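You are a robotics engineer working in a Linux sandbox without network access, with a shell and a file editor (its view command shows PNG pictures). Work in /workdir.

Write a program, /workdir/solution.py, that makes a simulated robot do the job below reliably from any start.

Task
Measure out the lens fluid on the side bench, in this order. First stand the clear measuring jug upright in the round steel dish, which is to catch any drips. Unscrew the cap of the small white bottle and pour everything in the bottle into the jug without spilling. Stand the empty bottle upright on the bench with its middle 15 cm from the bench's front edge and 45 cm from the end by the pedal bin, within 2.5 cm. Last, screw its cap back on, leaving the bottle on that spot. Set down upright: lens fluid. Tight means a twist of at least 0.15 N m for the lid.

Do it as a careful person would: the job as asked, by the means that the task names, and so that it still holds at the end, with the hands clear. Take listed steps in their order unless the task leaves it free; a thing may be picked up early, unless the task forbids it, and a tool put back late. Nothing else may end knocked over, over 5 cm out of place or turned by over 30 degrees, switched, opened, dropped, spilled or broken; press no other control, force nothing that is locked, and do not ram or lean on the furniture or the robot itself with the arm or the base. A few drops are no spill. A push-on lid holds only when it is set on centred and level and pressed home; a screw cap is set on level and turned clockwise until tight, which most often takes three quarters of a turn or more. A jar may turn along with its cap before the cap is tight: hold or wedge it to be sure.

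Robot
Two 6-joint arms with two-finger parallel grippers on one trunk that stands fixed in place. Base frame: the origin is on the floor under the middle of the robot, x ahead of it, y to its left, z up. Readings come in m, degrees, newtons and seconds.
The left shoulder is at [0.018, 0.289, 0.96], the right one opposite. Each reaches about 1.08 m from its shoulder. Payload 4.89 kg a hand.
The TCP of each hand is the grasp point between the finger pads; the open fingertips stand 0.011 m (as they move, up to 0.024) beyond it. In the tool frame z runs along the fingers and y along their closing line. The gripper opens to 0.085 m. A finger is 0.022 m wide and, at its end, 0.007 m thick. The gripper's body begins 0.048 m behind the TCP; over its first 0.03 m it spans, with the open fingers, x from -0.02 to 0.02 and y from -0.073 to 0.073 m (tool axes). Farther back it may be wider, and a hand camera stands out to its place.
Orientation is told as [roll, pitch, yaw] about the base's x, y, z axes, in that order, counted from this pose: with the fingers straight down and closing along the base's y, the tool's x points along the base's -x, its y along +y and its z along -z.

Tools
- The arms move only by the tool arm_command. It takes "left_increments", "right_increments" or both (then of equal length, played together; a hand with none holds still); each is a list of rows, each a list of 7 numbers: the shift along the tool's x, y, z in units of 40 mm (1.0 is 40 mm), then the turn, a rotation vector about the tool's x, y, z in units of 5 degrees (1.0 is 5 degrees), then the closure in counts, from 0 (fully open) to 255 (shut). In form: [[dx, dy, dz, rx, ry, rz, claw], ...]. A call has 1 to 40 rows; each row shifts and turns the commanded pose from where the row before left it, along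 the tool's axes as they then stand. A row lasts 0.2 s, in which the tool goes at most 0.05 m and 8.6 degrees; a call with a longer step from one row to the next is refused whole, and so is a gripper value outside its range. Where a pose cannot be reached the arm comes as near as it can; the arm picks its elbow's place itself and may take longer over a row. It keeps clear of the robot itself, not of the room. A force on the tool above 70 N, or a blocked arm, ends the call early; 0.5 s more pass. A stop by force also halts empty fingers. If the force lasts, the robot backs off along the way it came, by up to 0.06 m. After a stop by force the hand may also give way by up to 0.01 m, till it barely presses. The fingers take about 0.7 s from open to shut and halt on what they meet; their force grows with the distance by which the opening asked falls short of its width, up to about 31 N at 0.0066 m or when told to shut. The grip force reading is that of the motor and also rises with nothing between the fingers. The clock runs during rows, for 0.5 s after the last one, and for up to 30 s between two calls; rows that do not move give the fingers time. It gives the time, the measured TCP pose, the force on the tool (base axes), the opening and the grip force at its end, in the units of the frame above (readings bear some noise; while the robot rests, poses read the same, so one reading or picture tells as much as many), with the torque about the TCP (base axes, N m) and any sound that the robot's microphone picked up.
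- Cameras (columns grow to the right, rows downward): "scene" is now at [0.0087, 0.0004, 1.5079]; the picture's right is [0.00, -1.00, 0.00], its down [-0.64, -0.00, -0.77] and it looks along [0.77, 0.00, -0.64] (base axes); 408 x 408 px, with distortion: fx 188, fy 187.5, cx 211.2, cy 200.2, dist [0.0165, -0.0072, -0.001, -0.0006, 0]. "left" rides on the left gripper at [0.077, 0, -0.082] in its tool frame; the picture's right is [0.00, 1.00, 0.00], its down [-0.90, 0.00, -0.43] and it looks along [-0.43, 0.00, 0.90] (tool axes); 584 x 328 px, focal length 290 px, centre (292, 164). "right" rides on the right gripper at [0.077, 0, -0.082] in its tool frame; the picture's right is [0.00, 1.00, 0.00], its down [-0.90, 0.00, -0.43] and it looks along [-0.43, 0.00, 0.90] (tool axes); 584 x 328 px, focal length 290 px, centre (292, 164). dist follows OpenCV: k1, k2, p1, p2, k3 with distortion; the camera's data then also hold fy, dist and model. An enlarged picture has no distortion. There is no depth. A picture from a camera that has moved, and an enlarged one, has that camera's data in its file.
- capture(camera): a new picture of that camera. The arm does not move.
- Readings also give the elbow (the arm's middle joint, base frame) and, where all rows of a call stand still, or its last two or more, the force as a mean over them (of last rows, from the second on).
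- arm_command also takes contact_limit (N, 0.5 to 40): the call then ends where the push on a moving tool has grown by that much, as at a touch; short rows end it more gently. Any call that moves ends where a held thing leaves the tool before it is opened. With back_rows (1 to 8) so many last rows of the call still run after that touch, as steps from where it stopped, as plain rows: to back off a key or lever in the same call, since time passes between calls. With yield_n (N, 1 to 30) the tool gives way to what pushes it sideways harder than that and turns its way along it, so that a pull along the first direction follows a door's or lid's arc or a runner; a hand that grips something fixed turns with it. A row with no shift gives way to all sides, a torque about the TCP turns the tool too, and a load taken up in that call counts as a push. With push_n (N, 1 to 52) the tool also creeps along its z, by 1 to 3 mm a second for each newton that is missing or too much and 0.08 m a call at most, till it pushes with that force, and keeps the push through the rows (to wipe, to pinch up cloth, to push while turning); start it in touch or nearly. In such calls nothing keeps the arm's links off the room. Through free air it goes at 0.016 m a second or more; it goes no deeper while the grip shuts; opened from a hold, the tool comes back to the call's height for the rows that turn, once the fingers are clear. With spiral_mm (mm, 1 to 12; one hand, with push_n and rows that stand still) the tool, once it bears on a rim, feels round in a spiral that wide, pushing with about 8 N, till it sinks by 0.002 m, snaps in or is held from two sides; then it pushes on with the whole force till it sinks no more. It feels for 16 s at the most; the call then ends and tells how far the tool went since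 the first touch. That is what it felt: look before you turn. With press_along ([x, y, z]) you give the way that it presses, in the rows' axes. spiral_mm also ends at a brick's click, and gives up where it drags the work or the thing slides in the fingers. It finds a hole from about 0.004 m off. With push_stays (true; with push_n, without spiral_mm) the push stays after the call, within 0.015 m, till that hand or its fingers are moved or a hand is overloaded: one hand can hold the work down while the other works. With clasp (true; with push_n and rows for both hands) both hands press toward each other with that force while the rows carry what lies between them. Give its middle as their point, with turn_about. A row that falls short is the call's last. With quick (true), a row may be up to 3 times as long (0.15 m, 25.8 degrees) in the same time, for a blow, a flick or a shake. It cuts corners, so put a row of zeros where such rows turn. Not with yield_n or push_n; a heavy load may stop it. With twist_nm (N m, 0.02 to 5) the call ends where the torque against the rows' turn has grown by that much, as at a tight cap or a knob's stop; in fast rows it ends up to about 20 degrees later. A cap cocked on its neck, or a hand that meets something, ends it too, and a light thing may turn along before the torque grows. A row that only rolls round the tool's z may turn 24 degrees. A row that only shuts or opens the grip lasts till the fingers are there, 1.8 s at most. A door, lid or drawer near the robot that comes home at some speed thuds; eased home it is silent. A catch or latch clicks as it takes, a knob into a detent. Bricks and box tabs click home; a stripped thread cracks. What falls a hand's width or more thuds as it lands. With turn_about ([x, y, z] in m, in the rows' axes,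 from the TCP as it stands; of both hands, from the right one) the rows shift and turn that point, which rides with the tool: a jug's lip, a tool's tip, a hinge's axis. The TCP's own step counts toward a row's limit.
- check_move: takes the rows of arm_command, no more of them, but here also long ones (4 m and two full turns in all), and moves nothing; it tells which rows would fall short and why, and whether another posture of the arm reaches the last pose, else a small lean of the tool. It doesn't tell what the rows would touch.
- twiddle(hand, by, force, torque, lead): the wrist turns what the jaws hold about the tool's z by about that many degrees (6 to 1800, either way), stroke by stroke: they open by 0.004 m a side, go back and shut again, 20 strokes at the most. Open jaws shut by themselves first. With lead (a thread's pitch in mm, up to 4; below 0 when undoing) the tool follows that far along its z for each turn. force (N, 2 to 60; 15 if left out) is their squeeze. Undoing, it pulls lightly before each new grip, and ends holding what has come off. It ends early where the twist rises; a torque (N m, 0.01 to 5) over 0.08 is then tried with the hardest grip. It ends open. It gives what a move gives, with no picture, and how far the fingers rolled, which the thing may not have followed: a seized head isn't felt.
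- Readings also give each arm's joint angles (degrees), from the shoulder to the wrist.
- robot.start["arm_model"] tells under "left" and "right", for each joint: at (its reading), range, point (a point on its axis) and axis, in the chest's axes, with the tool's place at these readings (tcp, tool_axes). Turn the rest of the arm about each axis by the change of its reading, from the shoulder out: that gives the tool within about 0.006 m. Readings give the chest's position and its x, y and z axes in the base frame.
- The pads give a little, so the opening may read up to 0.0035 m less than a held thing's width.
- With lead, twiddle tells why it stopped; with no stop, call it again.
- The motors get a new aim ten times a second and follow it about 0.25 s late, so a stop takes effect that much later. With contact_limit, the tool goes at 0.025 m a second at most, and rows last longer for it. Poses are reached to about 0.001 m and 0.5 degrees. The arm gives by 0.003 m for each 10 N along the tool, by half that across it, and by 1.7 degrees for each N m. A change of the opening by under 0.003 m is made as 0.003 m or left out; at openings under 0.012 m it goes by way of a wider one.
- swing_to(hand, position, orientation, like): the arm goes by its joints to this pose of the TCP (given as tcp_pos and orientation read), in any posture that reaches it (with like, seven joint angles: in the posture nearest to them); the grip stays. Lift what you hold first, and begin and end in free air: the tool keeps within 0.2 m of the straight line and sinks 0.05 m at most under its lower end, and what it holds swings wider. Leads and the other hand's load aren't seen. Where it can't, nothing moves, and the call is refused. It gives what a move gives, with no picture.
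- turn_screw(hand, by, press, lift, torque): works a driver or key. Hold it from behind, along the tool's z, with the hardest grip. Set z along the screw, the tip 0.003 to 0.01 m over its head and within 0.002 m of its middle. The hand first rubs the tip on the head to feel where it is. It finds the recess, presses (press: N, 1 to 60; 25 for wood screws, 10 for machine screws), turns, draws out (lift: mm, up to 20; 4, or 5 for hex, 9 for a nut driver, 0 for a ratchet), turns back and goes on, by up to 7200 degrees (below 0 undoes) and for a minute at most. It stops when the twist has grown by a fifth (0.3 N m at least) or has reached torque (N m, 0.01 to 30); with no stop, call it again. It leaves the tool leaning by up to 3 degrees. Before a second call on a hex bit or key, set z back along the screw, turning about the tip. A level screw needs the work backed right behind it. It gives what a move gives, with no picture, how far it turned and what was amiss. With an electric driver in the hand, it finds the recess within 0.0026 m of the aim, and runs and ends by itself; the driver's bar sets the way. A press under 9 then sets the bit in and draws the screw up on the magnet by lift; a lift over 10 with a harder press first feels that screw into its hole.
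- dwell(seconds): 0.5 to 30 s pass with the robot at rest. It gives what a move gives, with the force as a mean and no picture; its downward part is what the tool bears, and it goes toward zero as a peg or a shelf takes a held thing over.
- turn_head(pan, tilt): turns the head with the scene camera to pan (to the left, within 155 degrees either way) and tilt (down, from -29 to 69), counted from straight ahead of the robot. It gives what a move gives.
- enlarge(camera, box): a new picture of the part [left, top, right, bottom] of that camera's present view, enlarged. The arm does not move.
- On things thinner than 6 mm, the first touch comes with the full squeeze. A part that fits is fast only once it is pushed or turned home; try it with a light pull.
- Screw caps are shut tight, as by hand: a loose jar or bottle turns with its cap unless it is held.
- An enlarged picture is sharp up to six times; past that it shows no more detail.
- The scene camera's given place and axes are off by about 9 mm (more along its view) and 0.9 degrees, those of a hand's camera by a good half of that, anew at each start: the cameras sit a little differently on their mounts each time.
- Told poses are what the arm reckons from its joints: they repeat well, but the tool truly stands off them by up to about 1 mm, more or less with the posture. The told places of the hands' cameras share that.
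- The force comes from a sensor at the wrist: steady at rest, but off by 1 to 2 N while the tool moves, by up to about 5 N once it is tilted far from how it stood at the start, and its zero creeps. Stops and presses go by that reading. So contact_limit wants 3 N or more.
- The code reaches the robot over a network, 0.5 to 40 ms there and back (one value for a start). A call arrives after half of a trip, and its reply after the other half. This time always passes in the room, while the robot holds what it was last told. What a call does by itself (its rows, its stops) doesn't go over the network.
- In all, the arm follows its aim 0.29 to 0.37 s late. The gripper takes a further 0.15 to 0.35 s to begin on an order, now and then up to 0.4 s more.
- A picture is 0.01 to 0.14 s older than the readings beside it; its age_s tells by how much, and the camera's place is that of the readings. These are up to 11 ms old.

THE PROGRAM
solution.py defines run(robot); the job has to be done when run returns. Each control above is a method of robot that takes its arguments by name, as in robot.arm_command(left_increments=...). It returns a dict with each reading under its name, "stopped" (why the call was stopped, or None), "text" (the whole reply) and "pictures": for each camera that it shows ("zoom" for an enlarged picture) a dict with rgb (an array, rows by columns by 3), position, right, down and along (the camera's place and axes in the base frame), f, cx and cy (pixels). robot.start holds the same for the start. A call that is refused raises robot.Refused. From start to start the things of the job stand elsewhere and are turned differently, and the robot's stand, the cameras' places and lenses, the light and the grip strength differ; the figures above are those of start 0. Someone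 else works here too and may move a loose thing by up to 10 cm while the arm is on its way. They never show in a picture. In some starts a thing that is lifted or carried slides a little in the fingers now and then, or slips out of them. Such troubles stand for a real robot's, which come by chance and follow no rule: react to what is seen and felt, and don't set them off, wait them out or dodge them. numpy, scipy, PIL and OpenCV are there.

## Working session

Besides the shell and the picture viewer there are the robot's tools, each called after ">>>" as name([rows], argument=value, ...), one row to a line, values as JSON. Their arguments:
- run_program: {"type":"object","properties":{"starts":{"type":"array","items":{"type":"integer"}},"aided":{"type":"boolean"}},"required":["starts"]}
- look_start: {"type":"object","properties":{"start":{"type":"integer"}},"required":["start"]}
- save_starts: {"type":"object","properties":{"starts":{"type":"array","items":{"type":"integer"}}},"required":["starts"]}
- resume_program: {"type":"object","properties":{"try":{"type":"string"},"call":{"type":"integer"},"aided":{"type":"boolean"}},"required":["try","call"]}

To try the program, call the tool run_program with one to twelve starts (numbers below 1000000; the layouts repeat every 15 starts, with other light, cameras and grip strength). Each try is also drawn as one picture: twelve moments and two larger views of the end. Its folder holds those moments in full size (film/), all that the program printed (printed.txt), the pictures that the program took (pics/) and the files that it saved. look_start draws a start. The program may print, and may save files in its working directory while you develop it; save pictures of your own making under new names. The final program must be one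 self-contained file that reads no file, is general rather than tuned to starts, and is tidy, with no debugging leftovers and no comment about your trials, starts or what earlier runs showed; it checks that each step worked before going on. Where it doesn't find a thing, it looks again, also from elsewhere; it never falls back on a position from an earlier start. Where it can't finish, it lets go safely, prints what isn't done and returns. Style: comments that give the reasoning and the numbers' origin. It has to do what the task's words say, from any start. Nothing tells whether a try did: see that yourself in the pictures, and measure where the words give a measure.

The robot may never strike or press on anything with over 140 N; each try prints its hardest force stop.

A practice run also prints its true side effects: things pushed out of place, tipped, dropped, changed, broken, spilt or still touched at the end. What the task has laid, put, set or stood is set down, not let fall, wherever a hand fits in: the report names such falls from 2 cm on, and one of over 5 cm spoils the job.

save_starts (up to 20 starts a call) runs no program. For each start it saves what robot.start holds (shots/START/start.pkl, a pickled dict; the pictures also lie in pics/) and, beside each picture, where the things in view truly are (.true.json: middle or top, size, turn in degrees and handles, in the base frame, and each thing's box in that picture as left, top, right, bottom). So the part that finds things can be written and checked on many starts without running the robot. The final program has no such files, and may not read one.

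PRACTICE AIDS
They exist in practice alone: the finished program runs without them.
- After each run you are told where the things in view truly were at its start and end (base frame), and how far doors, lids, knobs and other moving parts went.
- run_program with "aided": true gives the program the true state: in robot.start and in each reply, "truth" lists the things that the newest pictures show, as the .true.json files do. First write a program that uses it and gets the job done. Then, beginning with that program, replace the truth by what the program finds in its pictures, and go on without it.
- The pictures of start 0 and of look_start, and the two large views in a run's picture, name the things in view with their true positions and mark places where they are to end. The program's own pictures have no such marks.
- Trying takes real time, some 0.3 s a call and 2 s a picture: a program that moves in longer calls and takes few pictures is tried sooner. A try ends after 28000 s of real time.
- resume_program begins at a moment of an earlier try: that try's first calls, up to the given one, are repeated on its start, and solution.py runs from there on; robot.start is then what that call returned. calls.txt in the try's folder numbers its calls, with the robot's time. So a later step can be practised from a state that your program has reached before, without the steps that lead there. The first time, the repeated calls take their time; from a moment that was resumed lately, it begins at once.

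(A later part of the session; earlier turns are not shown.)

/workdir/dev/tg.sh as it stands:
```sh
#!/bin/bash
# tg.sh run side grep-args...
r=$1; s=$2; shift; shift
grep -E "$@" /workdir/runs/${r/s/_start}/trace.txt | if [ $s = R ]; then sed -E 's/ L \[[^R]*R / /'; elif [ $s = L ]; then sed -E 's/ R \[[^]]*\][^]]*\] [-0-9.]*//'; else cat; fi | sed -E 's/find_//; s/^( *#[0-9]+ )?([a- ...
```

```bash
cd /workdir && cat src/p3*.py src/p4*.py
```

```text
def find_corner(view, near, reach):
    """The bench top's front left corner, the bench's heading and the score.

    Seen from outside both edges, the top is lighter than the slab's sides next to it.
    """
    along, back = np.linspace(0.01, 0.50, 40)[:, None], np.linspace(0.01, 0.30, 40)[:, None]
    points, inward = np.r_[-Y * along, X * back], np.repeat([X, -Y], 40, 0)
    greys = {blur: cv2.GaussianBlur(view.tone.mean(2), (0, 0), blur) for blur in (2, 1)}

    def score(drawn, blur):
        turns = Rotation.from_rotvec(np.radians(drawn[:, 2:]) * Z).as_matrix().transpose(0, 2, 1)
        corners = np.c_[drawn[:, :2], np.full(len(drawn), BENCH_Z)][:, None]
        top, side = (view.sample(greys[blur], corners + (points + inward * 0.002 * blur * way) @ turns)
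                     for way in (1, -1))
        return (np.tanh((top - side) / 0.4) * (top * side > 0)).mean(1)

    best, quality = search(score, [(c - reach, c + reach, 0.008) for c in near[:2]] + [(-9, 9, 1.5)], (2, 1))
    return at_height(best, BENCH_Z), best[2], quality


class Shape:
    """The outline of a round thing, in mm.

    rings: (kind, radius, height, first, last), with the visible arc in degrees from the side
    that faces the eye. walls: profiles of (radius, height), which show as the two flanks.
    """

    def __init__(self, name, least, rings, walls):
        self.name, self.least, self.rings = name, least, rings
        self.height = max(ring[2] for ring in rings) / 1000
        self.radius = max(ring[1] for ring in rings) / 1000
        self.flanks = []
        for wall in walls:
            radii, heights = np.transpose(wall) / 1000
            h = np.linspace(heights[0], heights[-1], 6 * len(wall) - 4)
            r = np.interp(h, heights, radii)
            self.flanks.append((r, h, np.gradient(r, h)))

    def outline(self, eye, feet, axes):
        """The parts (kind, points, normals) of the outline for N places of the foot and N axes."""
        feet, axes = feet[:, None], axes[:, None]
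        above = ((eye - feet) * axes).sum(-1)
        facing = eye - feet - above[..., None] * axes
        away, facing = np.linalg.norm(facing, axis=-1), unit(facing)
        across = np.cross(axes, facing)

        def outward(angles):
            return np.cos(angles)[..., None] * facing + np.sin(angles)[..., None] * across

        for kind, r, h, first, last in self.rings:
            angles = np.radians(np.arange(first + 5, last, 10))
            points = feet + (h * axes + r * outward(angles)) / 1000
            yield kind, points, np.cross(points - eye, outward(angles + np.pi / 2))
        for (r, h, slope), side in itertools.product(self.flanks, (1, -1)):
            grazing = (r + slope * (above - h)) / away  # the cosine of the angle at which a ray touches the wall
            out = outward(side * np.arccos(np.clip(grazing, -1, 1)))
            normals = (out - slope[:, None] * axes) * (abs(grazing) < 1)[..., None]
            yield "edge", feet + h[:, None] * axes + r[:, None] * out, normals

    def score(self, view, feet, axes, blur):
        """The share (0..1) of the outline's length in the picture that the picture bears out."""
        borne, whole = 0, 1e-9
        for kind, points, normals in self.outline(view.eye, feet, axes):
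            lengths = np.linalg.norm(np.gradient(unit(points - view.eye), axis=1), axis=-1) * normals.any(-1)
            borne = borne + (lengths * view.support(points, normals, kind, blur)).sum(1)
            whole = whole + lengths.sum(1)
        return borne / whole


DISH = Shape("dish", 0.27, [("edge", 73, 42, -180, 180), ("edge", 62, 13, 90, 270)], [])
JUG = Shape("jug", 0.26, [("line", 58.5, 145, -180, 180)], [[(52, 15), (59.4, 135)]])
CAP = Shape("cap", 0.5, [("edge", 13.5, 19, -180, 180), ("edge", 14, 0, -70, 70)], [[(14, 1), (14, 17)]])
BOTTLE_BODY = [(27, 30), (27, 57), (24.7, 63.5), (16, 79)]
SHUT_BOTTLE = Shape("bottle", 0.33, [("edge", 13.5, 113, -180, 180), ("edge", 13.8, 94.2, -70, 70)],
                    [BOTTLE_BODY, [(14, 96), (14, 112)]])
OPEN_BOTTLE = Shape("open bottle", 0.33, [("edge", 9.5, 109.7, -180, 180), ("edge", 13.7, 90.7, -110, 110)],
                    [BOTTLE_BODY, [(11, 95), (11, 108)]])


def find_standing(view, shape, near, reach):
    """The foot of a thing that stands upright at near's height, within reach of it, and the score."""
    def score(drawn, blur):
        feet = near + drawn[:, :2] @ [X, Y]
        # The camera's own error can make the thing look up to 3 % nearer or farther than it is.
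        farther = 0.03 * np.tanh(drawn[:, 2:]) * (feet + Z * shape.height - view.eye)
        # Chance matches are rarer in a small patch, so a match right at the expected place counts more.
        expected = 1 + 0.3 * (apart(feet, near) < 0.015)
        return shape.score(view, feet + farther, Z[None], blur) * expected

    # The grid's step is what 3.5 pixels span at the thing: within the pull of the coarsest blur.
    step = max(3.5 * np.linalg.norm(near + Z * shape.height - view.eye) / view.picture["f"], reach / 50)
    best, quality = search(score, [(-reach, reach, step)] * 2 + [(0, 0, 0.7)], (2, 0))
    return near + best[:2] @ [X, Y], quality


def find_held(view, shape, foot, axis, tool_axes, reach):
    """The foot and axis of a thing between the pads, where it can only slide and pivot, and the score."""
    def placed(drawn):
        axes = Rotation.from_rotvec(np.radians(drawn[:, 3:]) * tool_axes[:, 1]).apply(axis)
        return foot + shape.height * (axis - axes) + drawn[:, :3] @ tool_axes.T, axes

    ranges = [(-reach, reach, 0.002), (0, 0, 0.001), (-reach, reach, 0.002), (-15, 15, 5)]
    best, quality = search(lambda drawn, blur: shape.score(view, *placed(drawn), blur), ranges, (3, 1.5, 0))
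    feet, axes = placed(best[None])
    return feet[0], axes[0], quality


def find_spout(view, foot):
    """The heading of the jug's spout: where the rim leaves its circle in a bell-shaped bulge."""
    headings, offsets = np.arange(0.0, 360, 2)[:, None], np.arange(-20.0, 21, 2)
    bulge = (JUG_SPOUT_R - JUG.radius) * np.exp(-(offsets / 17.5) ** 2)

    def score(radii):
        points = foot + Z * JUG.height + radii[:, None] * level(headings + offsets)
        return view.support(points, np.cross(points - view.eye, np.gradient(points, axis=1)), "line", 1).mean(1)

    scores = score(JUG.radius + bulge) - 0.5 * score(JUG.radius + 0 * bulge)
    return float(headings[scores.argmax(), 0]), float(scores.max())


# ---------------------------------------------------------------- arms

class Arm:
    """One arm with its gripper and camera. readings, shared by both arms, holds the newest replies."""

    def __init__(self, robot, readings, side):
        self.robot, self.readings, self.side = robot, readings, side
        self.claw = 0
        self.mount = None

    def read(self, name):
        return np.array(self.readings[f"{self.side}_{name}"])

    @property
    def pos(self):
        return self.read("tcp_pos")

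    @property
    def axes(self):
        return Rotation.from_euler("xyz", self.read("orientation"), degrees=True).as_matrix() @ from_above(0)

    @property
    def holding(self):
        """Told to shut, yet kept apart: the thinnest thing here, the jug's wall, reads 3 mm."""
        return self.claw == 255 and self.read("width") > 0.0015

    def rows(self, poses, step, swing):
        """Rows that go straight from pose to pose, by at most step and swing in each."""
        pos, axes, rows = self.pos, self.axes, []
        for next_pos, next_axes in poses:
            twist = Rotation.from_matrix(axes.T @ next_axes).as_rotvec(degrees=True)
            count = int(max(np.linalg.norm(next_pos - pos) / step, np.linalg.norm(twist) / swing)) + 1
            for i in range(count):
                now = axes @ Rotation.from_rotvec(twist * i / count, degrees=True).as_matrix()
                rows.append(np.r_[(next_pos - pos) @ now / 0.04 / count, twist / 5 / count, self.claw].tolist())
            pos, axes = next_pos, next_axes
        return rows

    def send(self, rows, **options):
        """Play the rows, 40 to a call. Returns why they were stopped, or None."""
        for i in range(0, len(rows), 40):
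            self.readings.update(self.robot.arm_command(**{self.side + "_increments": rows[i:i + 40]}, **options))
            if self.readings["stopped"]:
                break
        return self.readings["stopped"]

    def reaches(self, poses):
        reply = self.robot.check_move(**{self.side + "_increments": self.rows(poses, 0.2, 45)})
        return "fall short" not in reply["text"]

    def follow(self, poses, step=0.03, swing=7, **options):
        """Go through the poses. Returns whether a limit given in the options ended the move."""
        # Asked for too much, the arm would go somewhere near instead, and knock things over there.
        if not self.reaches(poses):
            raise Trouble(f"the {self.side} hand cannot reach {poses[-1][0].round(2)}")
        if self.holding:
            step = min(step, 0.012)                     # at 6 cm a second, what slips out is not thrown
        stopped = self.send(self.rows(poses, step, swing), **options)
        if stopped and (not options or "left the tool" in stopped):
            self.rest()
            raise Trouble(stopped)
        return bool(stopped)

    def move(self, pos, axes=None, **how):
        return self.follow([(pos, self.axes if axes is None else axes)], **how)

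    def feel(self, pos, axes=None):
        """Move slowly and stop at a touch. Returns whether there was one."""
        return self.move(pos, axes, step=0.004, contact_limit=TOUCH_N)

    def open(self, width=0.085):
        self.claw = round(255 * (1 - width / 0.085))
        self.send([[0] * 6 + [self.claw]] * 3)

    def shut_on(self, name, least, most):
        """Shut the fingers, and check by their opening that they have the named thing."""
        self.open(0)
        if not least < self.read("width") < most:
            self.open(min(most + 0.025, 0.085))
            raise Trouble(f"the {self.side} hand did not get hold of the {name}")

    def put_down(self):
        """Lower what the hand holds till it stands, and let go of it."""
        if self.holding:
            self.feel(at_height(self.pos, BENCH_Z + 0.02))
            self.open(min(self.read("width") + 0.025, 0.085))

    def rest(self, seconds=0.5):
        """Let the arm settle. Returns the mean force on the tool."""
        self.readings.update(self.robot.dwell(seconds=seconds))
        return self.read("mean force")

    def look(self):
        self.rest()
        picture = self.robot.capture(camera=self.side)["pictures"][self.side]
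        return View(picture, self.pos + self.axes @ self.mount[0], self.axes @ self.mount[1])

    def rise(self):
        """Draw the fingers back from what they stand round, and go up to where the way is free."""
        if self.pos[2] < OVER_JUG_Z - 0.01:
            back = self.pos - 0.07 * at_height(self.axes[:, 2], 0)
            self.follow([(back + 0.02 * Z, self.axes), (at_height(back, OVER_JUG_Z), self.axes)], step=0.02)

    def viewpoint(self, target, axes):
        """The pose with these axes in which the camera, at EYE_Z, looks straight at the target."""
        along = axes @ self.mount[1][:, 2]
        return target + along * (EYE_Z - target[2]) / along[2] - axes @ self.mount[0], axes

    def calibrate(self):
        """Find the camera's mount; if the pads don't stand out, bring other ground behind them."""
        for _ in range(3):
            picture = self.robot.capture(camera=self.side)["pictures"][self.side]
            *self.mount, quality = find_mount(picture, self.read("width"))
            if quality > 0.35:
                return
            self.move(self.pos + 0.05 * X)
        raise Trouble(f"the {self.side} camera does not show its fingers")
```

```bash
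cd /workdir && cat src/p5_job.py | head -330
```

```text
# ---------------------------------------------------------------- the job

class Job:
    """The steps of the job. Each checks its own result, and can be begun anew after a Trouble."""

    def __init__(self, robot):
        self.robot = robot
        readings = dict(robot.start)
        self.left, self.right = Arm(robot, readings, "left"), Arm(robot, readings, "right")
        self.corner = self.bench_heading = None
        self.jug = self.dish = self.bottle = self.cap = None    # where their feet were last seen
        self.bottle_shape = SHUT_BOTTLE
        self.screwed = THREAD_TURN                      # how far the cap is down its thread
        self.bottle_in_hand = None                      # its foot and axis in the left tool's frame

    # ---- finding things

    def on_bench(self, from_front, from_end):
        return self.corner + from_front * level(self.bench_heading) + from_end * level(self.bench_heading - 90)

    @property
    def spot(self):
        return self.on_bench(SPOT_FROM_FRONT, SPOT_FROM_END)

    @property
    def work_place(self):
        """Where the bottle is opened and its cap laid down: close by the spot, which is for the empty bottle."""
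        return self.on_bench(SPOT_FROM_FRONT - 0.02, SPOT_FROM_END - 0.035)

    @property
    def side_place(self):
        """Where the bottle waits while its cap is down: 13 cm from that, which leaves the right hand room."""
        return self.on_bench(SPOT_FROM_FRONT - 0.08, SPOT_FROM_END - 0.15)

    def measure_bench(self):
        """Find the corner between the front edge and the end by the pedal bin, which is the left one."""
        self.left.calibrate()
        self.right.calibrate()
        self.park_right()
        for x, y in ((0.45, 0.52), (0.40, 0.70), (0.52, 0.35)):
            self.left.move(np.array([x, y, BENCH_Z + 0.37]), from_above(0))
            corner, heading, quality = find_corner(self.left.look(), (x + 0.12, y - 0.13), 0.14)
            if quality > 0.6:                           # one edge alone gives 0.5 at most
                self.corner, self.bench_heading = corner, heading
                self.jug, self.dish, self.bottle = self.survey(JUG, DISH, SHUT_BOTTLE)
                return
        raise Trouble("the bench's corner is not to be seen")

    def park_right(self):
        """Take the right hand out of the left one's way and out of the scene camera's view of the bench."""
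        self.right.rise()
        self.right.move(np.array([0.40, -0.30, BENCH_Z + 0.48]), from_above(0))

    def scene_view(self, centre, radius):
        """The scene camera's enlarged picture of a ball of this radius."""
        whole = View(self.robot.start["pictures"]["scene"])
        half = whole.picture["f"] * radius / ((centre - whole.eye) @ whole.axes[:, 2])
        middle = np.clip(whole.project(centre), half, len(whole.tone) - half)
        reply = self.robot.enlarge(camera="scene", box=np.r_[middle - half, middle + half].round().tolist())
        return View(reply["pictures"]["zoom"])

    def survey(self, *shapes):
        """Where on the whole bench each shape fits the scene camera's pictures best; good to about 3 cm."""
        centres = [self.on_bench(BENCH_DEPTH / 2, d) for d in np.linspace(0.2, BENCH_LENGTH - 0.2, 4)]
        views = [self.scene_view(centre + 0.05 * Z, 0.27) for centre in centres]
        return [best_of(find_standing(view, shape, centre, 0.22) for view, centre in zip(views, centres))[0]
                for shape in shapes]

    def guesses(self, shape, last):
        """Where to look for a thing: its last place, the scene camera's best match, then all over the bench."""
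        yield last
        if not self.right.holding:
            self.park_right()
        yield from self.survey(shape)
        for from_end, from_front in itertools.product(np.arange(0.15, BENCH_LENGTH, 0.2), (0.12, 0.32)):
            yield self.on_bench(from_front, from_end)

    def locate(self, arm, shape, last, heights=(0,)):
        """Find a thing that stands at one of these heights over the bench. Returns its foot and the view."""
        arm.rise()
        # Leaning the fingers forward lets a hand see places that it cannot get above.
        stances = ([turn(Y, -lean) @ from_above(0) for lean in (0, 15)] if arm is self.right
                   else [from_side(HEADING, PICK_DIP)])
        for guess in self.guesses(shape, last):
            poses = (arm.viewpoint(guess + Z * shape.height, axes) for axes in stances)
            pose = next((pose for pose in poses if arm.reaches([pose])), None)
            if pose is not None:
                arm.move(*pose)
                view = arm.look()
                foot, quality = best_of(find_standing(view, shape, at_height(guess, BENCH_Z + h), STRAY) for h in heights)
                if quality > shape.least:
                    return foot, view
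        raise Trouble(f"the {shape.name} is not to be seen standing on the bench")

    @staticmethod
    def sight(arm, shape, near, reach=STRAY):
        """The foot of a thing that should be standing in the hand camera's view."""
        foot, quality = find_standing(arm.look(), shape, near, reach)
        if quality < shape.least:
            raise Trouble(f"the {shape.name} is not where it was")
        return foot

    def close_in(self, arm, shape, foot, axes, stops):
        """Near a thing by way of stops (counted from its foot), looking at each. Returns its foot.

        Someone may move the thing meanwhile: the hand then backs out and comes in anew.
        """
        stage = 0
        for _ in range(4 * len(stops)):
            arm.move(foot + stops[stage], axes, step=0.02)
            before, foot = foot, self.sight(arm, shape, foot)
            if apart(before, foot) < 0.008:             # two views of a thing at rest agree this well
                stage += 1
                if stage == len(stops):
                    return foot
            elif stage:
                arm.move(before + stops[0], axes, step=0.02)
                stage = 0
        raise Trouble(f"the {shape.name} does not keep still")

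    # ---- the jug

    def stand_jug(self):
        """Stand the jug in the dish, until a look from above shows it there."""
        self.right.put_down()
        self.right.rise()
        self.right.open()
        for _ in range(4):
            self.dish, _ = self.locate(self.right, DISH, self.dish)
            self.jug, view = self.locate(self.right, JUG, self.jug, (0, DISH_FLOOR_H))
            if apart(self.jug, self.dish) < 0.011:      # the dish's floor is this much wider than the jug's foot
                return
            self.carry_jug(find_spout(view, self.jug)[0])
        raise Trouble("the jug does not come to stand in the dish")

    def plan_pinch(self, spout, lift):
        """Where (from the jug's foot) and with which axes to pinch the wall, so that all the way is in reach."""
        sides = [wrap(spout + sign * angle) for angle in (45, 70, 110, 135) for sign in (1, -1)]    # off spout and handle
        sides.sort(key=lambda side: abs(wrap(side + 150)))                                          # near side first
        for lean, side in itertools.product((0, 20), sides):
            out, ahead = level(side), level(side - np.copysign(90, side))
            # The jug's weight bends the pinch by 4.5 degrees; a wrist leaning out as much lets it hang plumb.
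            axes = turn(np.cross(Z, out), 4.5) @ turn(np.cross(ahead, Z), lean) @ from_above(heading_of(ahead))
            # Pinched this deep, a jug that slides down onto the dish's rim is still kept from toppling.
            pinch = (JUG.radius - 0.0015) * out + (JUG.height - 0.022) * Z
            way = [self.jug + lift, self.jug, self.dish + lift, self.dish]
            if self.right.reaches([(p + pinch + 0.01 * X, axes) for p in way]):     # with 1 cm to spare
                return pinch, axes
        raise Trouble("the jug or the dish is out of reach")

    def carry_jug(self, spout):
        right = self.right
        lift = (DISH.height + 0.018) * Z
        pinch, axes = self.plan_pinch(spout, lift)
        right.open(0.04)
        self.jug = self.close_in(right, JUG, self.jug, axes, [at_height(pinch, JUG.height + 0.05)])
        if right.feel(self.jug + pinch, axes):
            raise Trouble("a finger met the jug's rim")
        right.shut_on("jug", 0.0015, 0.008)
        right.move(at_height(self.jug, BENCH_Z) + pinch + lift, axes)
        self.dish = self.close_in(right, DISH, self.dish, axes, [pinch + lift])
        right.move(self.dish + pinch + lift, axes)
        self.jug = self.dish + DISH_FLOOR_H * Z
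        right.put_down()
        right.rise()
        right.open()

    # ---- the bottle

    def turn_left_hand(self):
        """Bring the left hand from pointing down to pointing ahead, in free air."""
        if self.left.axes[2, 0] < 0.5:
            pos, axes = self.left.viewpoint(self.work_place + SHUT_BOTTLE.height * Z, from_side(HEADING, PICK_DIP))
            angles = Rotation.from_matrix(axes @ from_above(0)).as_euler("xyz", degrees=True)
            # Elbow up and the last joint in mid range: this posture has room for the roll of the pour.
            self.left.readings.update(self.robot.swing_to(
                hand="left", position=(pos + 0.05 * Z).tolist(), orientation=angles.tolist(),
                like=[15, 20, 0, 110, 30, -80, 0]))

    def inspect_bottle(self):
        """See where the bottle stands between the fingers, and whether its cap is on."""
        left = self.left
        view = left.look()
        near = at_height(self.bottle, BENCH_Z)
        (shut, as_shut), (opened, as_open) = (find_standing(view, s, near, 0.02) for s in (SHUT_BOTTLE, OPEN_BOTTLE))
        if max(as_shut, as_open) < SHUT_BOTTLE.least:
            left.open()
            raise Trouble("the bottle is not to be seen between the fingers")
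        # The cap's top passes fairly well for a mouth, while a true mouth scores 0.3 over the shut outline.
        foot, self.bottle_shape = (opened, OPEN_BOTTLE) if as_open > as_shut + 0.15 else (shut, SHUT_BOTTLE)
        self.bottle = foot
        self.bottle_in_hand = (foot - left.pos) @ left.axes, Z @ left.axes

    def grip_bottle(self, dip):
        """Shut the left hand on the standing bottle, which is between or just ahead of its fingers."""
        if self.left.feel(self.bottle + GRIP * Z - GRIP_SHORT * level(HEADING), from_side(HEADING, dip)):
            raise Trouble("the left hand met something by the bottle")
        self.left.shut_on("bottle", *BOTTLE_WIDTHS)
        self.inspect_bottle()

    def fetch_bottle(self):
        left = self.left
        if left.holding and left.pos[2] > BENCH_Z + OPEN_BOTTLE.height:    # it hangs askew, or by its neck
            left.move(self.side_place + (OPEN_BOTTLE.height + CARRY_H) * Z)
        if left.claw == 255:                            # the hand has had the bottle, so that is about here
            self.bottle = at_height(left.pos, BENCH_Z)
        left.put_down()
        left.open()
        self.park_right()
        self.turn_left_hand()
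        self.bottle, _ = self.locate(left, self.bottle_shape, self.bottle)
        stops = [0.15 * Z - 0.11 * level(HEADING), 0.075 * Z - 0.065 * level(HEADING)]
        self.bottle = self.close_in(left, self.bottle_shape, self.bottle, from_side(HEADING, PICK_DIP), stops)
        self.grip_bottle(PICK_DIP)

    def has_bottle(self):
        """Whether the fingers hold the bottle by its wall. If so, notes how it now sits in them."""
        left = self.left
        if not left.holding or left.read("width") < BOTTLE_WIDTHS[0]:
            return False
        view = left.look()
        foot, axis = (left.axes @ v for v in self.bottle_in_hand)
        foot, axis, quality = find_held(view, self.bottle_shape, left.pos + foot, axis, left.axes, 0.03)
        if quality > self.bottle_shape.least:
            self.bottle = foot
            self.bottle_in_hand = (foot - left.pos) @ left.axes, axis @ left.axes
        return quality > self.bottle_shape.least

    def watch_bottle(self):
        if not self.has_bottle():
            raise Trouble("the bottle has slipped from its place in the fingers")

    def upright_at(self, foot, heading=HEADING):
        """The left hand's pose that holds the bottle upright with its foot there."""
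        held_foot, held_axis = self.bottle_in_hand
        axes = righting(from_side(heading, 0) @ held_axis) @ from_side(heading, 0)
        return foot - axes @ held_foot, axes

    def carry_bottle(self, place):
        """Carry the bottle to a place, set it down and let go; short of the place if it slides onto the bench."""
        left = self.left
        for point in np.linspace(self.bottle, place, int(apart(self.bottle, place) / 0.08) + 2):
            left.move(*self.upright_at(at_height(point, BENCH_Z + CARRY_H)))
            self.watch_bottle()
            if self.bottle[2] < BENCH_Z + 0.005:
                break
        self.bottle = at_height(self.bottle, BENCH_Z)
        if not left.feel(*self.upright_at(self.bottle - 0.008 * Z)):
            raise Trouble("the bottle does not come to bear on the bench")
        left.open(0.08)

    def stand_bottle(self, place):
        """Stand the bottle at a place and take a fresh, true hold of it there."""
        left, dip = self.left, WORK_DIP
        if left.holding and np.linalg.norm(left.pos + left.axes @ self.bottle_in_hand[0] - place) < 0.01:
            self.inspect_bottle()
            return
        if not self.has_bottle():
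            self.fetch_bottle()
            dip = PICK_DIP
        for _ in range(4):
            self.carry_bottle(place)
            self.bottle = self.sight(left, self.bottle_shape, self.bottle, 0.03)
            if apart(self.bottle, place) < 0.007:
                self.grip_bottle(WORK_DIP)
                return
            self.grip_bottle(dip)
        raise Trouble("the bottle does not come to stand at its place")

    # ---- the cap

    def hover(self, place, yaw=CAP_YAW):
        """Bring the right hand over a place, turned for the cap, no higher than the way there needs."""
        right = self.right
        z = OVER_BOTTLE_Z if apart(right.pos, place) < 0.06 else OVER_JUG_Z
        right.follow([(at_height(right.pos, max(right.pos[2], z)), right.axes),
                      (at_height(place, z), from_above(yaw))])

    def grip_cap(self, foot, yaw):
        """With the fingers round or over the cap, centre them on it at this yaw and shut them."""
        self.right.open(0.042)
        self.right.move(at_height(foot, self.right.pos[2]), from_above(yaw))
        if self.right.feel(foot + CAP_GRIP * Z):
            raise Trouble("a finger met the cap's top")
        self.right.shut_on("cap", 0.023, 0.031)

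    def on_thread(self, place):
        """The foot of the cap on a bottle that stands at this place."""
        return at_height(place, BENCH_Z + CAP_ON_H + THREAD_PITCH * max(THREAD_TURN - self.screwed, 0) / 360)

    def twist_cap(self, angle, swing, **options):
        """Turn the cap clockwise (below 0: the other way) along its thread. Returns whether the torque ended that."""
        right = self.right
        before = heading_of(right.axes[:, 0])
        right.move(right.pos - THREAD_PITCH * angle / 360 * Z, turn(Z, -angle) @ right.axes, swing=swing, **options)
        self.screwed = max(self.screwed + wrap(before - heading_of(right.axes[:, 0])), 0)
        return "torque" in (right.readings["stopped"] or "")

    def unscrew(self):
        """Take the cap off the bottle, which the left hand holds still."""
        right = self.right
        right.open(0.06)
        self.hover(self.bottle)
        cap = self.sight(right, CAP, self.on_thread(self.bottle), 0.01)
        for _ in range(8):
            self.grip_cap(self.on_thread(cap), CAP_YAW)
            # Once the thread should have run out, a light pull tells whether it has.
            if not self.screwed and not right.feel(at_height(right.pos, OVER_BOTTLE_Z)):
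                break
            self.twist_cap(-STROKE, 8)
        self.inspect_bottle()
        if self.bottle_shape is SHUT_BOTTLE:
            right.open(0.06)
            raise Trouble("the cap does not come off")

    def open_bottle(self):
        self.stand_bottle(self.work_place)
        if self.bottle_shape is SHUT_BOTTLE:
            self.unscrew()
        self.cap = self.bottle

    def lay_cap(self):
        """Draw the bottle from under the cap, and lower that onto the bench, which is known to be free there."""
        self.stand_bottle(self.side_place)
        if self.right.holding:
            self.hover(self.cap)
            self.right.put_down()
```

```bash
cd /workdir && cat src/p5_job.py | tail -n +331
```

```text
    def fetch_cap(self):
        right = self.right
        self.stand_bottle(self.side_place)
        right.open(0.06)
        self.cap, _ = self.locate(right, CAP, self.cap)
        self.cap = self.close_in(right, CAP, self.cap, from_above(CAP_YAW), [(OVER_JUG_Z - BENCH_Z) * Z, 0.07 * Z])
        self.grip_cap(self.cap, CAP_YAW)
        # Sideways while low, then straight up: a cap that falls straight lands flat and does not roll away.
        if apart(self.cap, self.spot) < 0.06:
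            right.follow([(p + (CAP_GRIP + 0.008) * Z, right.axes) for p in (self.cap, self.spot)])
        self.hover(self.spot)

    def seat_cap(self):
        """Set the held cap on the neck, level and down to the start of the thread."""
        right = self.right
        self.hover(self.bottle, CAP_YAW + STROKE)
        self.inspect_bottle()
        foot, axis, quality = find_held(right.look(), CAP, right.pos - CAP_GRIP * Z, Z, right.axes, 0.012)
        if not right.holding or quality < CAP.least / 2:      # the pads hide half its outline
            raise Trouble("the cap has slipped from its place in the fingers")
        # The picture gives the cap's tilt to 3 degrees or so; only more than that is put right.
        upright = righting(axis) if tilt_of(axis) > 5 else np.eye(3)
        mouth, axes = self.bottle + OPEN_BOTTLE.height * Z - upright @ (foot - right.pos), upright @ right.axes
        right.move(mouth + 0.008 * Z, axes)
        right.rest()
        right.move(mouth - 0.02 * Z, axes, step=0.002, contact_limit=TOUCH_N)
        # Seated, the cap reaches 13 mm down over the neck; much less means that it rides on the rim.
        if right.pos[2] > mouth[2] - 0.008:
            right.send([[0] * 6 + [255]] * 5, push_n=6, spiral_mm=6)
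        if right.pos[2] > mouth[2] - 0.008:
            self.hover(self.bottle)
            raise Trouble("the cap does not go over the neck")
        self.screwed = 0

    def screw_cap(self):
        """Turn the seated cap down till it is tight, and let go of it."""
        right = self.right
        for _ in range(5):
            # Briskly till the twist rises, then slowly on: only the cap's seat takes twice the twist asked for.
            tight = self.twist_cap(STROKE, 6, twist_nm=TIGHT_NM) and self.twist_cap(35, 1.5, twist_nm=2 * TIGHT_NM)
            if tight:
                break
            self.grip_cap(self.on_thread(right.pos), CAP_YAW + STROKE)
        right.open(0.06)
        self.hover(self.bottle)
        self.inspect_bottle()
        # A cocked cap jams early, well short of the thread's three quarters of a turn.
        if not tight or self.screwed < 0.75 * THREAD_TURN or self.bottle_shape is OPEN_BOTTLE:
            raise Trouble("the cap did not run down its thread and tighten")

    def close_bottle(self):
        self.place_bottle()
        if self.bottle_shape is SHUT_BOTTLE:
            self.unscrew()
        if not self.right.holding:
            self.fetch_cap()
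            self.place_bottle()
        self.seat_cap()
        self.screw_cap()

    # ---- the pour

    def pour_pose(self, stance, tilt, share=1):
        """The left hand's pose with the bottle rolled to the right by tilt, as low as is safe.

        share (0..1) tells how far the mouth has come on its way from the side place to over the jug.
        """
        heading, nearer = stance
        foot, axis = self.bottle_in_hand
        mouth = foot + OPEN_BOTTLE.height * axis
        axes = turn(level(heading), tilt) @ self.upright_at(self.jug, heading)[1]
        # The stream is thrown some 2 cm on, so the mouth stays that far short of the jug's middle.
        short = np.interp(tilt, [SAFE_TILT, 90, FULL_TILT], [0.03, 0.02, 0.005])
        over_jug = self.jug + short * level(heading + 90) - nearer * level(heading)
        pos = self.side_place + share * (over_jug - self.side_place) - axes @ mouth
        # Corners of the pads, the knuckles and the camera, in tool axes, of a box round the bottle's body,
        # and a point that keeps the mouth 25 mm higher than those.
        boxes = [((-0.011, 0.011), (-0.042, 0.042), (-0.017, 0.02)), ((-0.02, 0.02), (-0.06, 0.06), (-0.025,)),
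                 ((-0.02, 0.02), (-0.07, 0.07), (-0.05, -0.08)), ((-0.05, 0.098), (-0.02, 0.02), (-0.082, -0.12))]
        corners = [np.array(corner) for box in boxes for corner in itertools.product(*box)]
        corners += [foot + h * axis + y * Y for h in (0, 0.065) for y in (-0.027, 0.027)]
        corners = pos + np.array(corners + [mouth - 0.025 * Z @ axes]) @ axes.T
        # Over the jug and its handle all stays 15 mm above the rim; farther out, as much above the lying cap.
        outside = np.maximum(apart(corners, self.jug) - JUG_HANDLE_R - 0.01, 0)
        floor = np.maximum(self.jug[2] + JUG.height - 3 * outside, BENCH_Z + CAP.height) + 0.015
        return pos + (floor - corners[:, 2]).max() * Z, axes

    def way_to_jug(self, stance):
        """Upright for as long as the bottle is low, so that it would land on its foot; then up and tilting."""
        return [self.pour_pose(stance, np.interp(share, [0.6, 1], [0, SAFE_TILT]), share) for share in np.linspace(0, 1, 21)]

    def roll(self, stance, first, last):
        return [self.pour_pose(stance, tilt) for tilt in range(first + 5, last + 1, 5)]

    def way_back(self, stance):
        """The way of the pour, backwards from where the hand now is on it."""
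        way = (self.way_to_jug(stance) + self.roll(stance, SAFE_TILT, FULL_TILT)[2::3])[::-1]
        off = [np.linalg.norm(pos - self.left.pos) + 0.1 * np.linalg.norm(axes - self.left.axes) for pos, axes in way]
        return way[np.argmin(off):]

    def drain(self):
        """Wait, with the bottle seen to be mouth down, till it loses no more weight."""
        left = self.left
        self.watch_bottle()
        if tilt_of(left.axes @ self.bottle_in_hand[1]) > FULL_TILT - 15:
            for _ in range(8):
                if abs(left.rest(1.5)[2] - left.rest(1.5)[2]) < 0.04:      # two means at rest agree this well
                    return
        raise Trouble("the bottle has not run dry")

    def pour(self):
        left, right = self.left, self.right
        self.stand_bottle(self.side_place)
        self.stand_jug()
        # The bottle hides the jug from the left camera, so the right one watches it from 25 cm aside.
        right.move(at_height(self.jug + 0.25 * level(-110), EYE_Z - 0.06), turn(Z, 70) @ turn(Y, -30) @ from_above(0))
        # A far jug is reached by pouring up to 3 cm short of its middle, which is half way to its rim.
        stances = [(HEADING + turned, nearer) for nearer in (0.012, 0.03) for turned in (0, -10, 10)]
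        stance = next((s for s in stances if left.reaches(self.way_to_jug(s)[::2] + self.roll(s, SAFE_TILT, FULL_TILT))), None)
        if stance is None:
            raise Trouble("the jug is out of the left hand's reach")
        try:
            left.follow(self.way_to_jug(stance))
            if apart(self.sight(right, JUG, self.jug, 0.03), self.jug) > 0.02:
                raise Trouble("the jug has been moved")
            for first, last in ((SAFE_TILT, 70), (70, 100), (100, FULL_TILT)):
                self.watch_bottle()
                left.follow(self.roll(stance, first, last), swing=2.6)      # 12 degrees a second: a thin, short stream
            self.drain()
        finally:
            # Come what may, the bottle leaves the jug; but only so far down that, slid to its neck, it would still hang free.
            way = [pose for pose in self.way_back(stance) if pose[0][2] > BENCH_Z + OPEN_BOTTLE.height]
            if left.holding and way:
                left.follow(way, swing=8)

    # ---- the end

    def place_bottle(self):
        self.stand_bottle(self.spot)

    def withdraw(self):
        """Take the hands clear, and see that jug and bottle stand as they should."""
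        self.stand_jug()
        self.park_right()
        self.left.open()
        self.bottle, _ = self.locate(self.left, SHUT_BOTTLE, self.bottle)
        if apart(self.bottle, self.spot) > SPOT_TOLERANCE / 2:     # the other half is for the error in the spot itself
            self.place_bottle()
            raise Trouble("the bottle stood off its spot")

    def let_go(self):
        """Set down what the hands hold and take them clear, as far as that can still be done."""
        left, right = self.left, self.right
        acts = [self.lay_cap] if right.holding and self.cap is not None else []
        for act in acts + [right.put_down, self.park_right, left.put_down, left.open, left.rise]:
            with contextlib.suppress(Trouble, self.robot.Refused):
                act()


def run(robot):
    job = Job(robot)
    steps = [("measure the bench", job.measure_bench),
             ("stand the jug in the dish", job.stand_jug),
             ("unscrew the cap", job.open_bottle),
             ("lay the cap down", job.lay_cap),
             ("pour the fluid into the jug", job.pour),
             ("pick the cap up", job.fetch_cap),
             ("stand the bottle on its spot", job.place_bottle),
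             ("screw the cap on", job.close_bottle),
             ("leave jug and bottle in place, with the hands clear", job.withdraw)]
    for index, (name, step) in enumerate(steps):
        for _ in range(3):
            try:
                step()
                break
            except (Trouble, robot.Refused) as trouble:
                print(f"Trouble ({name}): {trouble}")
        else:
            job.let_go()
            print("NOT DONE:", "; ".join(name for name, _ in steps[index:]))
            return
    print("Done.")
```

```bash
cd /workdir && W=220 dev/tg.sh 021s11 R -B6 -A3 "left the tool" | head -40; ls runs | tail -20; sed -n '/def carry_jug/,/# ---- the bottle/p' dev/solution_019.py
```

```text
   #17 close_in/sight standing jug q 0.37 [ 0.7748 -0.3821  0.85  ] err [ 0.8 -0.1  0.5] 
carry_jug/close_in arm_c 29.6 [0.7353, -0.4222, 1.0456] -45.1 0.04 [-0.1, 0.5, 0.1] -0.01  
close_in/sight dwell 30.6 [0.7352, -0.4224, 1.0453] -45.1 0.04 [-0.6, 0.5, 0.4] 0.0  
   #18 close_in/sight standing jug q 0.59 [ 0.7753 -0.3817  0.85  ] err [1.3 0.3 0.5] 
stand_jug/carry_jug arm_c 35.5 [0.7355, -0.4225, 0.9727] -45.1 0.04 [0.0, 0.2, -0.4] 0.0  
stand_jug/carry_jug arm_c 37.4 [0.7355, -0.4226, 0.9727] -45.1 0.0053 [0.0, -0.1, -0.1] 0.0  
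stand_jug/carry_jug arm_c 39.5 [0.7346, -0.4227, 1.0329] -44.7 0.0 [0.1, 0.0, -0.3] 0.02  | jug [0.724, -0.391, 0.929] y166.0 t36 row 6 (right hand): the held thing left the tool
stand_jug/carry_jug dwell 40.5 [0.7345, -0.4226, 1.0329] -44.7 0.0 [0.2, 0.0, -0.2] 0.02  
stand_jug arm_c 41.8 [0.7302, -0.4273, 1.0504] -44.7 0.0 [0.2, -0.3, -0.5] 0.0  | jug [0.721, -0.398, 0.928] y164.0 t39 
stand_jug arm_c 43.8 [0.7302, -0.4272, 1.0504] -44.7 0.0851 [0.3, -0.2, -0.5] 0.01  | jug [0.669, -0.427, 0.898] y130.0 t86 
019_start109
019_start110
019_start111
020_start0
020_start1
020_start2
020_start3
020_start4
020_start5
020_start6
020_start7
020_start8
021_start0
021_start103
021_start11
021_start12
021_start17
021_start24
021_start5
021_start6
    def carry_jug(self, spout):
        right = self.right
        lift = (DISH.height + 0.02) * Z
        pinch, axes = self.plan_pinch(spout, lift)
        right.open(0.04)
        self.jug = self.close_in(right, JUG, self.jug, axes, [pinch + lift])
        if right.feel(self.jug + pinch, axes):
            raise Trouble("a finger met the jug's rim")
        right.shut_on("jug", 0.0015, 0.008)
        # The jug stays low up to 2 cm from the dish, and is lifted only to cross the rim.
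        self.jug = at_height(self.jug, BENCH_Z)
        gap = DISH.radius + JUG.radius + 0.02
        if apart(self.jug, self.dish) > gap:
            way = self.jug, self.dish + gap * unit(self.jug - self.dish)
            right.follow([(p + pinch + CARRY_H * Z, axes) for p in way])
            self.jug = way[-1]
        right.move(self.jug + pinch + lift, axes)
        self.dish = self.close_in(right, DISH, self.dish, axes, [pinch + lift])
        right.move(self.dish + pinch + lift, axes)
        self.jug = self.dish + DISH_FLOOR_H * Z
        right.put_down()
        right.rise()
        right.open()

    # ---- the bottle
```

```bash
cd /workdir && ls runs/021_start11 runs/021_start11/film runs/021_start11/pics | head -80; grep -n "" runs/021_start11/calls.txt | sed -n 20,50p | cut -c1-200; cat dev/tg.sh; cat dev/lg.py | head -40
```

```text
runs/021_start11:
calls.txt
film
film.png
log.pkl
pics
printed.txt
solution.py
trace.txt

runs/021_start11/film:
00_0s.png
01_15s.png
02_27s.png
03_47s.png
04_62s.png
05_73s.png
06_84s.png
07_95s.png
08_109s.png
09_129s.png
10_144s.png
11_160s.png

runs/021_start11/pics:
000_left.json
000_left.png
000_right.json
000_right.png
000_scene.json
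000_scene.png
001_left.json
001_left.png
002_right.json
002_right.png
009_left.json
009_left.png
010_zoom.json
010_zoom.png
011_zoom.json
011_zoom.png
012_zoom.json
012_zoom.png
013_zoom.json
013_zoom.png
020_right.json
020_right.png
026_right.json
026_right.png
033_right.json
033_right.png
037_right.json
037_right.png
054_right.json
054_right.png
059_right.json
059_right.png
063_zoom.json
063_zoom.png
064_zoom.json
064_zoom.png
065_zoom.json
065_zoom.png
066_zoom.json
066_zoom.png
078_right.json
078_right.png
085_right.json
085_right.png
092_right.json
092_right.png
098_right.json
098_right.png
104_right.json
104_right.png
110_right.json
110_right.png
117_right.json
117_right.png
123_right.json
20:20 18.8 s check_move
21:21 21.0 s arm_command
22:22 22.0 s dwell
23:23 22.0 s capture
24:24 22.8 s check_move
25:25 24.7 s arm_command
26:26 24.7 s check_move
27:27 26.7 s arm_command
28:28 27.7 s dwell
29:29 27.7 s capture
30:30 28.2 s check_move
31:31 29.6 s arm_command
32:32 30.6 s dwell
33:33 30.6 s capture
34:34 31.1 s check_move
35:35 35.5 s arm_command
36:36 37.4 s arm_command
37:37 37.4 s check_move
38:38 39.5 s arm_command
39:39 40.5 s dwell
40:40 40.5 s check_move
41:41 41.8 s arm_command
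42:42 43.8 s arm_command
43:43 43.8 s check_move
44:44 43.8 s check_move
45:45 46.5 s arm_command
46:46 47.5 s dwell
47:47 47.5 s capture
48:48 47.8 s check_move
49:49 47.8 s check_move
50:50 50.3 s arm_command
#!/bin/bash
# tg.sh run side grep-args...
r=$1; s=$2; shift; shift
grep -E "$@" /workdir/runs/${r/s/_start}/trace.txt | if [ $s = R ]; then sed -E 's/ L \[[^R]*R / /'; elif [ $s = L ]; then sed -E 's/ R \[[^]]*\][^]]*\] [-0-9.]*//'; else cat; fi | sed -E 's/find_//; s/^( *#[0-9]+ )?([a-z_]+\/)?([a-z_]+\/[a-z_]+)/\1\3/; s/; the commanded.*//; s/stopped in //; s/the force on the tool changed.*/touch/' | cut -c1-${W:-190}
# usage: lg.py cols scale run:sel,sel ...   (sel = index or substring of who)
from lib import *
SH={s.name:s for s in(DISH,JUG,CAP,SHUT_BOTTLE,OPEN_BOTTLE)}
def load(r): return pickle.load(open(glob.glob('/workdir/runs/%s'%r.replace('s','_start'))[0]+'/log.pkl','rb'))
def render(e,label,k=1):
    v=View(e['pic'],e['eye'],e['axes']); r=e['res']
    if e['fn']=='find_standing': im=draw(v,SH[e['name']],r[0],k=k)
    elif e['fn']=='find_held': im=draw(v,SH[e['name']],r[0],r[1],k=k)
    else: im=cv2.resize(e['pic']['rgb'][...,::-1],None,fx=k,fy=k)
    cv2.putText(im,'%s q%.2f'%(label,r[-1]),(4,16),0,0.5,(0,255,255),1); return im[:int(328*k)] if im.shape[1]>im.shape[0] else cv2.resize(im,(int(328*k),)*2)
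if __name__=='__main__':
    out=[]
    for a in sys.argv[3:]:
        r,sel=a.split(':'); sel=sel.split(',')
        for i,e in enumerate(load(r)):
            if any(str(i)==s if s.isdigit() else s in e['who'] for s in sel): out.append(render(e,'%s #%d %s'%(r,i,e['who'][-22:]),float(sys.argv[2])))
    mont(out,'/workdir/v/a.png',int(sys.argv[1]),1)
```

View /workdir/runs/021_start11/film.png

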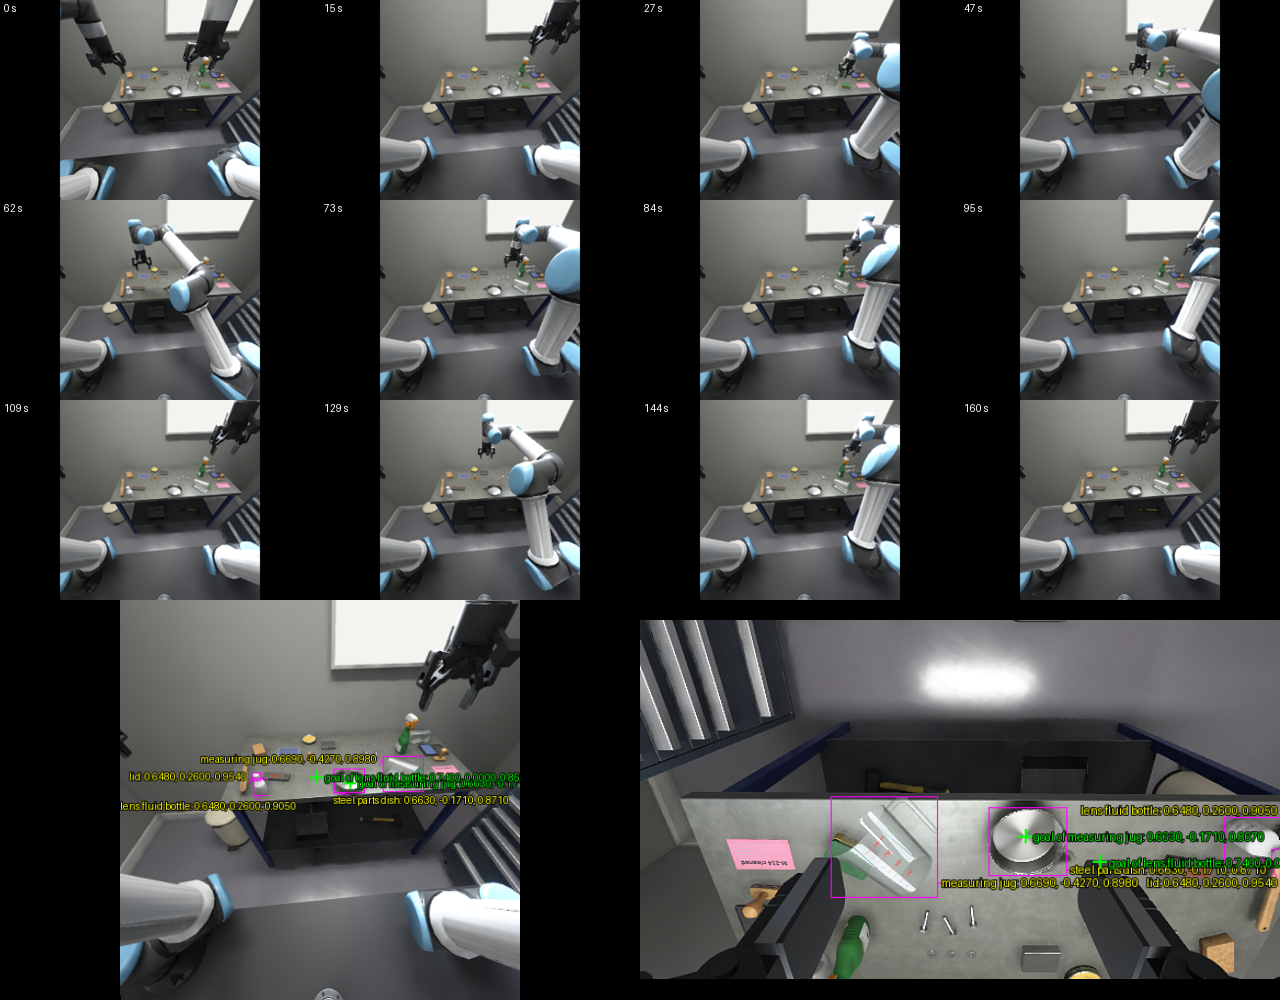

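```bash
cd /workdir && for r in 015s12 016s24 021s24; do echo == $r; W=220 dev/tg.sh $r R -B4 -A4 "left the tool" | grep -v "^ *#" | head -12; done
```

```text
== 015s12
stand_jug/carry_jug arm_c 25.9 [0.662, -0.4149, 0.9844] -40.9 0.0404 [-0.2, -0.3, 0.1] 0.02  
stand_jug/carry_jug arm_c 27.8 [0.662, -0.4149, 0.9845] -40.9 0.0048 [0.5, -0.2, -0.1] 0.03  
stand_jug/carry_jug arm_c 29.9 [0.6619, -0.4141, 1.0467] -40.9 0.0048 [0.2, -0.5, -1.7] 0.0  | jug [0.685, -0.371, 0.985] y179.0 t0 
carry_jug/close_in arm_c 32.0 [0.7048, -0.2784, 1.0472] -41.0 0.0 [-0.4, -0.7, -0.2] -0.01  | jug [0.74, -0.272, 0.926] y179.0 t5 row 8 (right hand): the held thing left the tool
stand_jug arm_c 34.3 [0.7048, -0.2781, 1.0472] -40.9 0.0853 [-0.4, -0.6, -0.5] -0.01  | jug [0.74, -0.269, 0.922] y157.0 t0 
stand_jug/locate arm_c 36.2 [0.7004, -0.1359, 1.1269] 0.0 0.0853 [0.0, -0.7, -0.3] -0.01  
stand_jug/locate dwell 37.2 [0.7005, -0.136, 1.1273] -0.1 0.0853 [0.3, -0.3, -0.2] -0.01  
== 016s24
stand_jug/carry_jug arm_c 29.9 [0.6848, -0.4279, 0.9851] -33.1 0.0403 [-0.2, 0.1, 0.0] -0.01  
stand_jug/carry_jug arm_c 31.8 [0.6848, -0.4279, 0.9849] -33.1 0.0048 [-1.0, 0.0, 0.7] 0.01  | jug [0.731, -0.38, 0.923] y7.0 t0 
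stand_jug/carry_jug arm_c 33.9 [0.684, -0.427, 1.0464] -33.1 0.0048 [-0.7, -0.7, -2.2] -0.01  | jug [0.731, -0.379, 0.984] y7.0 t1 
carry_jug/close_in arm_c 35.2 [0.7207, -0.3588, 1.0477] -33.2 0.0 [-0.5, -0.1, 0.1] 0.0  | jug [0.786, -0.377, 0.923] y-32.0 t2 row 5 (right hand): the held thing left the tool
stand_jug arm_c 37.4 [0.7209, -0.3585, 1.0476] -33.2 0.0853 [-0.6, -0.1, 0.0] 0.0  | jug [0.785, -0.377, 0.922] y-30.0 t0 
stand_jug/locate arm_c 39.9 [0.7752, -0.1357, 1.1193] -0.1 0.0853 [-0.2, -0.9, 0.4] 0.0  
stand_jug/locate dwell 41.0 [0.7752, -0.136, 1.119] -0.2 0.0853 [0.5, -1.0, 0.2] 0.0  
== 021s24
close_in/sight dwell 29.2 [0.6821, -0.4251, 1.0453] -36.9 0.0403 [0.0, -0.8, 0.0] 0.01  
stand_jug/carry_jug arm_c 34.1 [0.6826, -0.4249, 0.9732] -36.9 0.0403 [-0.6, -0.9, -0.1] 0.0  
stand_jug/carry_jug arm_c 36.0 [0.6826, -0.4249, 0.9732] -36.9 0.0048 [-0.3, -1.2, 0.0] 0.0  | jug [0.732, -0.38, 0.923] y6.0 t0 
stand_jug/carry_jug arm_c 37.8 [0.6802, -0.4257, 1.0326] -36.9 0.0 [-0.5, -0.6, -0.1] 0.0  | jug [0.735, -0.378, 0.922] y7.0 t0 row 5 (right hand): the held thing left the tool
stand_jug/carry_jug dwell 38.8 [0.6803, -0.4257, 1.0323] -36.9 0.0 [-0.1, -0.4, 0.3] 0.0  
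stand_jug arm_c 40.1 [0.6765, -0.4303, 1.0505] -36.9 0.0 [0.0, -0.6, 0.8] 0.0  
stand_jug arm_c 42.4 [0.6766, -0.4303, 1.0504] -36.9 0.0853 [0.0, -1.0, 0.8] 0.0  
stand_jug/locate arm_c 45.3 [0.7766, -0.1361, 1.1185] 0.1 0.0853 [-0.6, -0.2, -0.4] 0.0  
```

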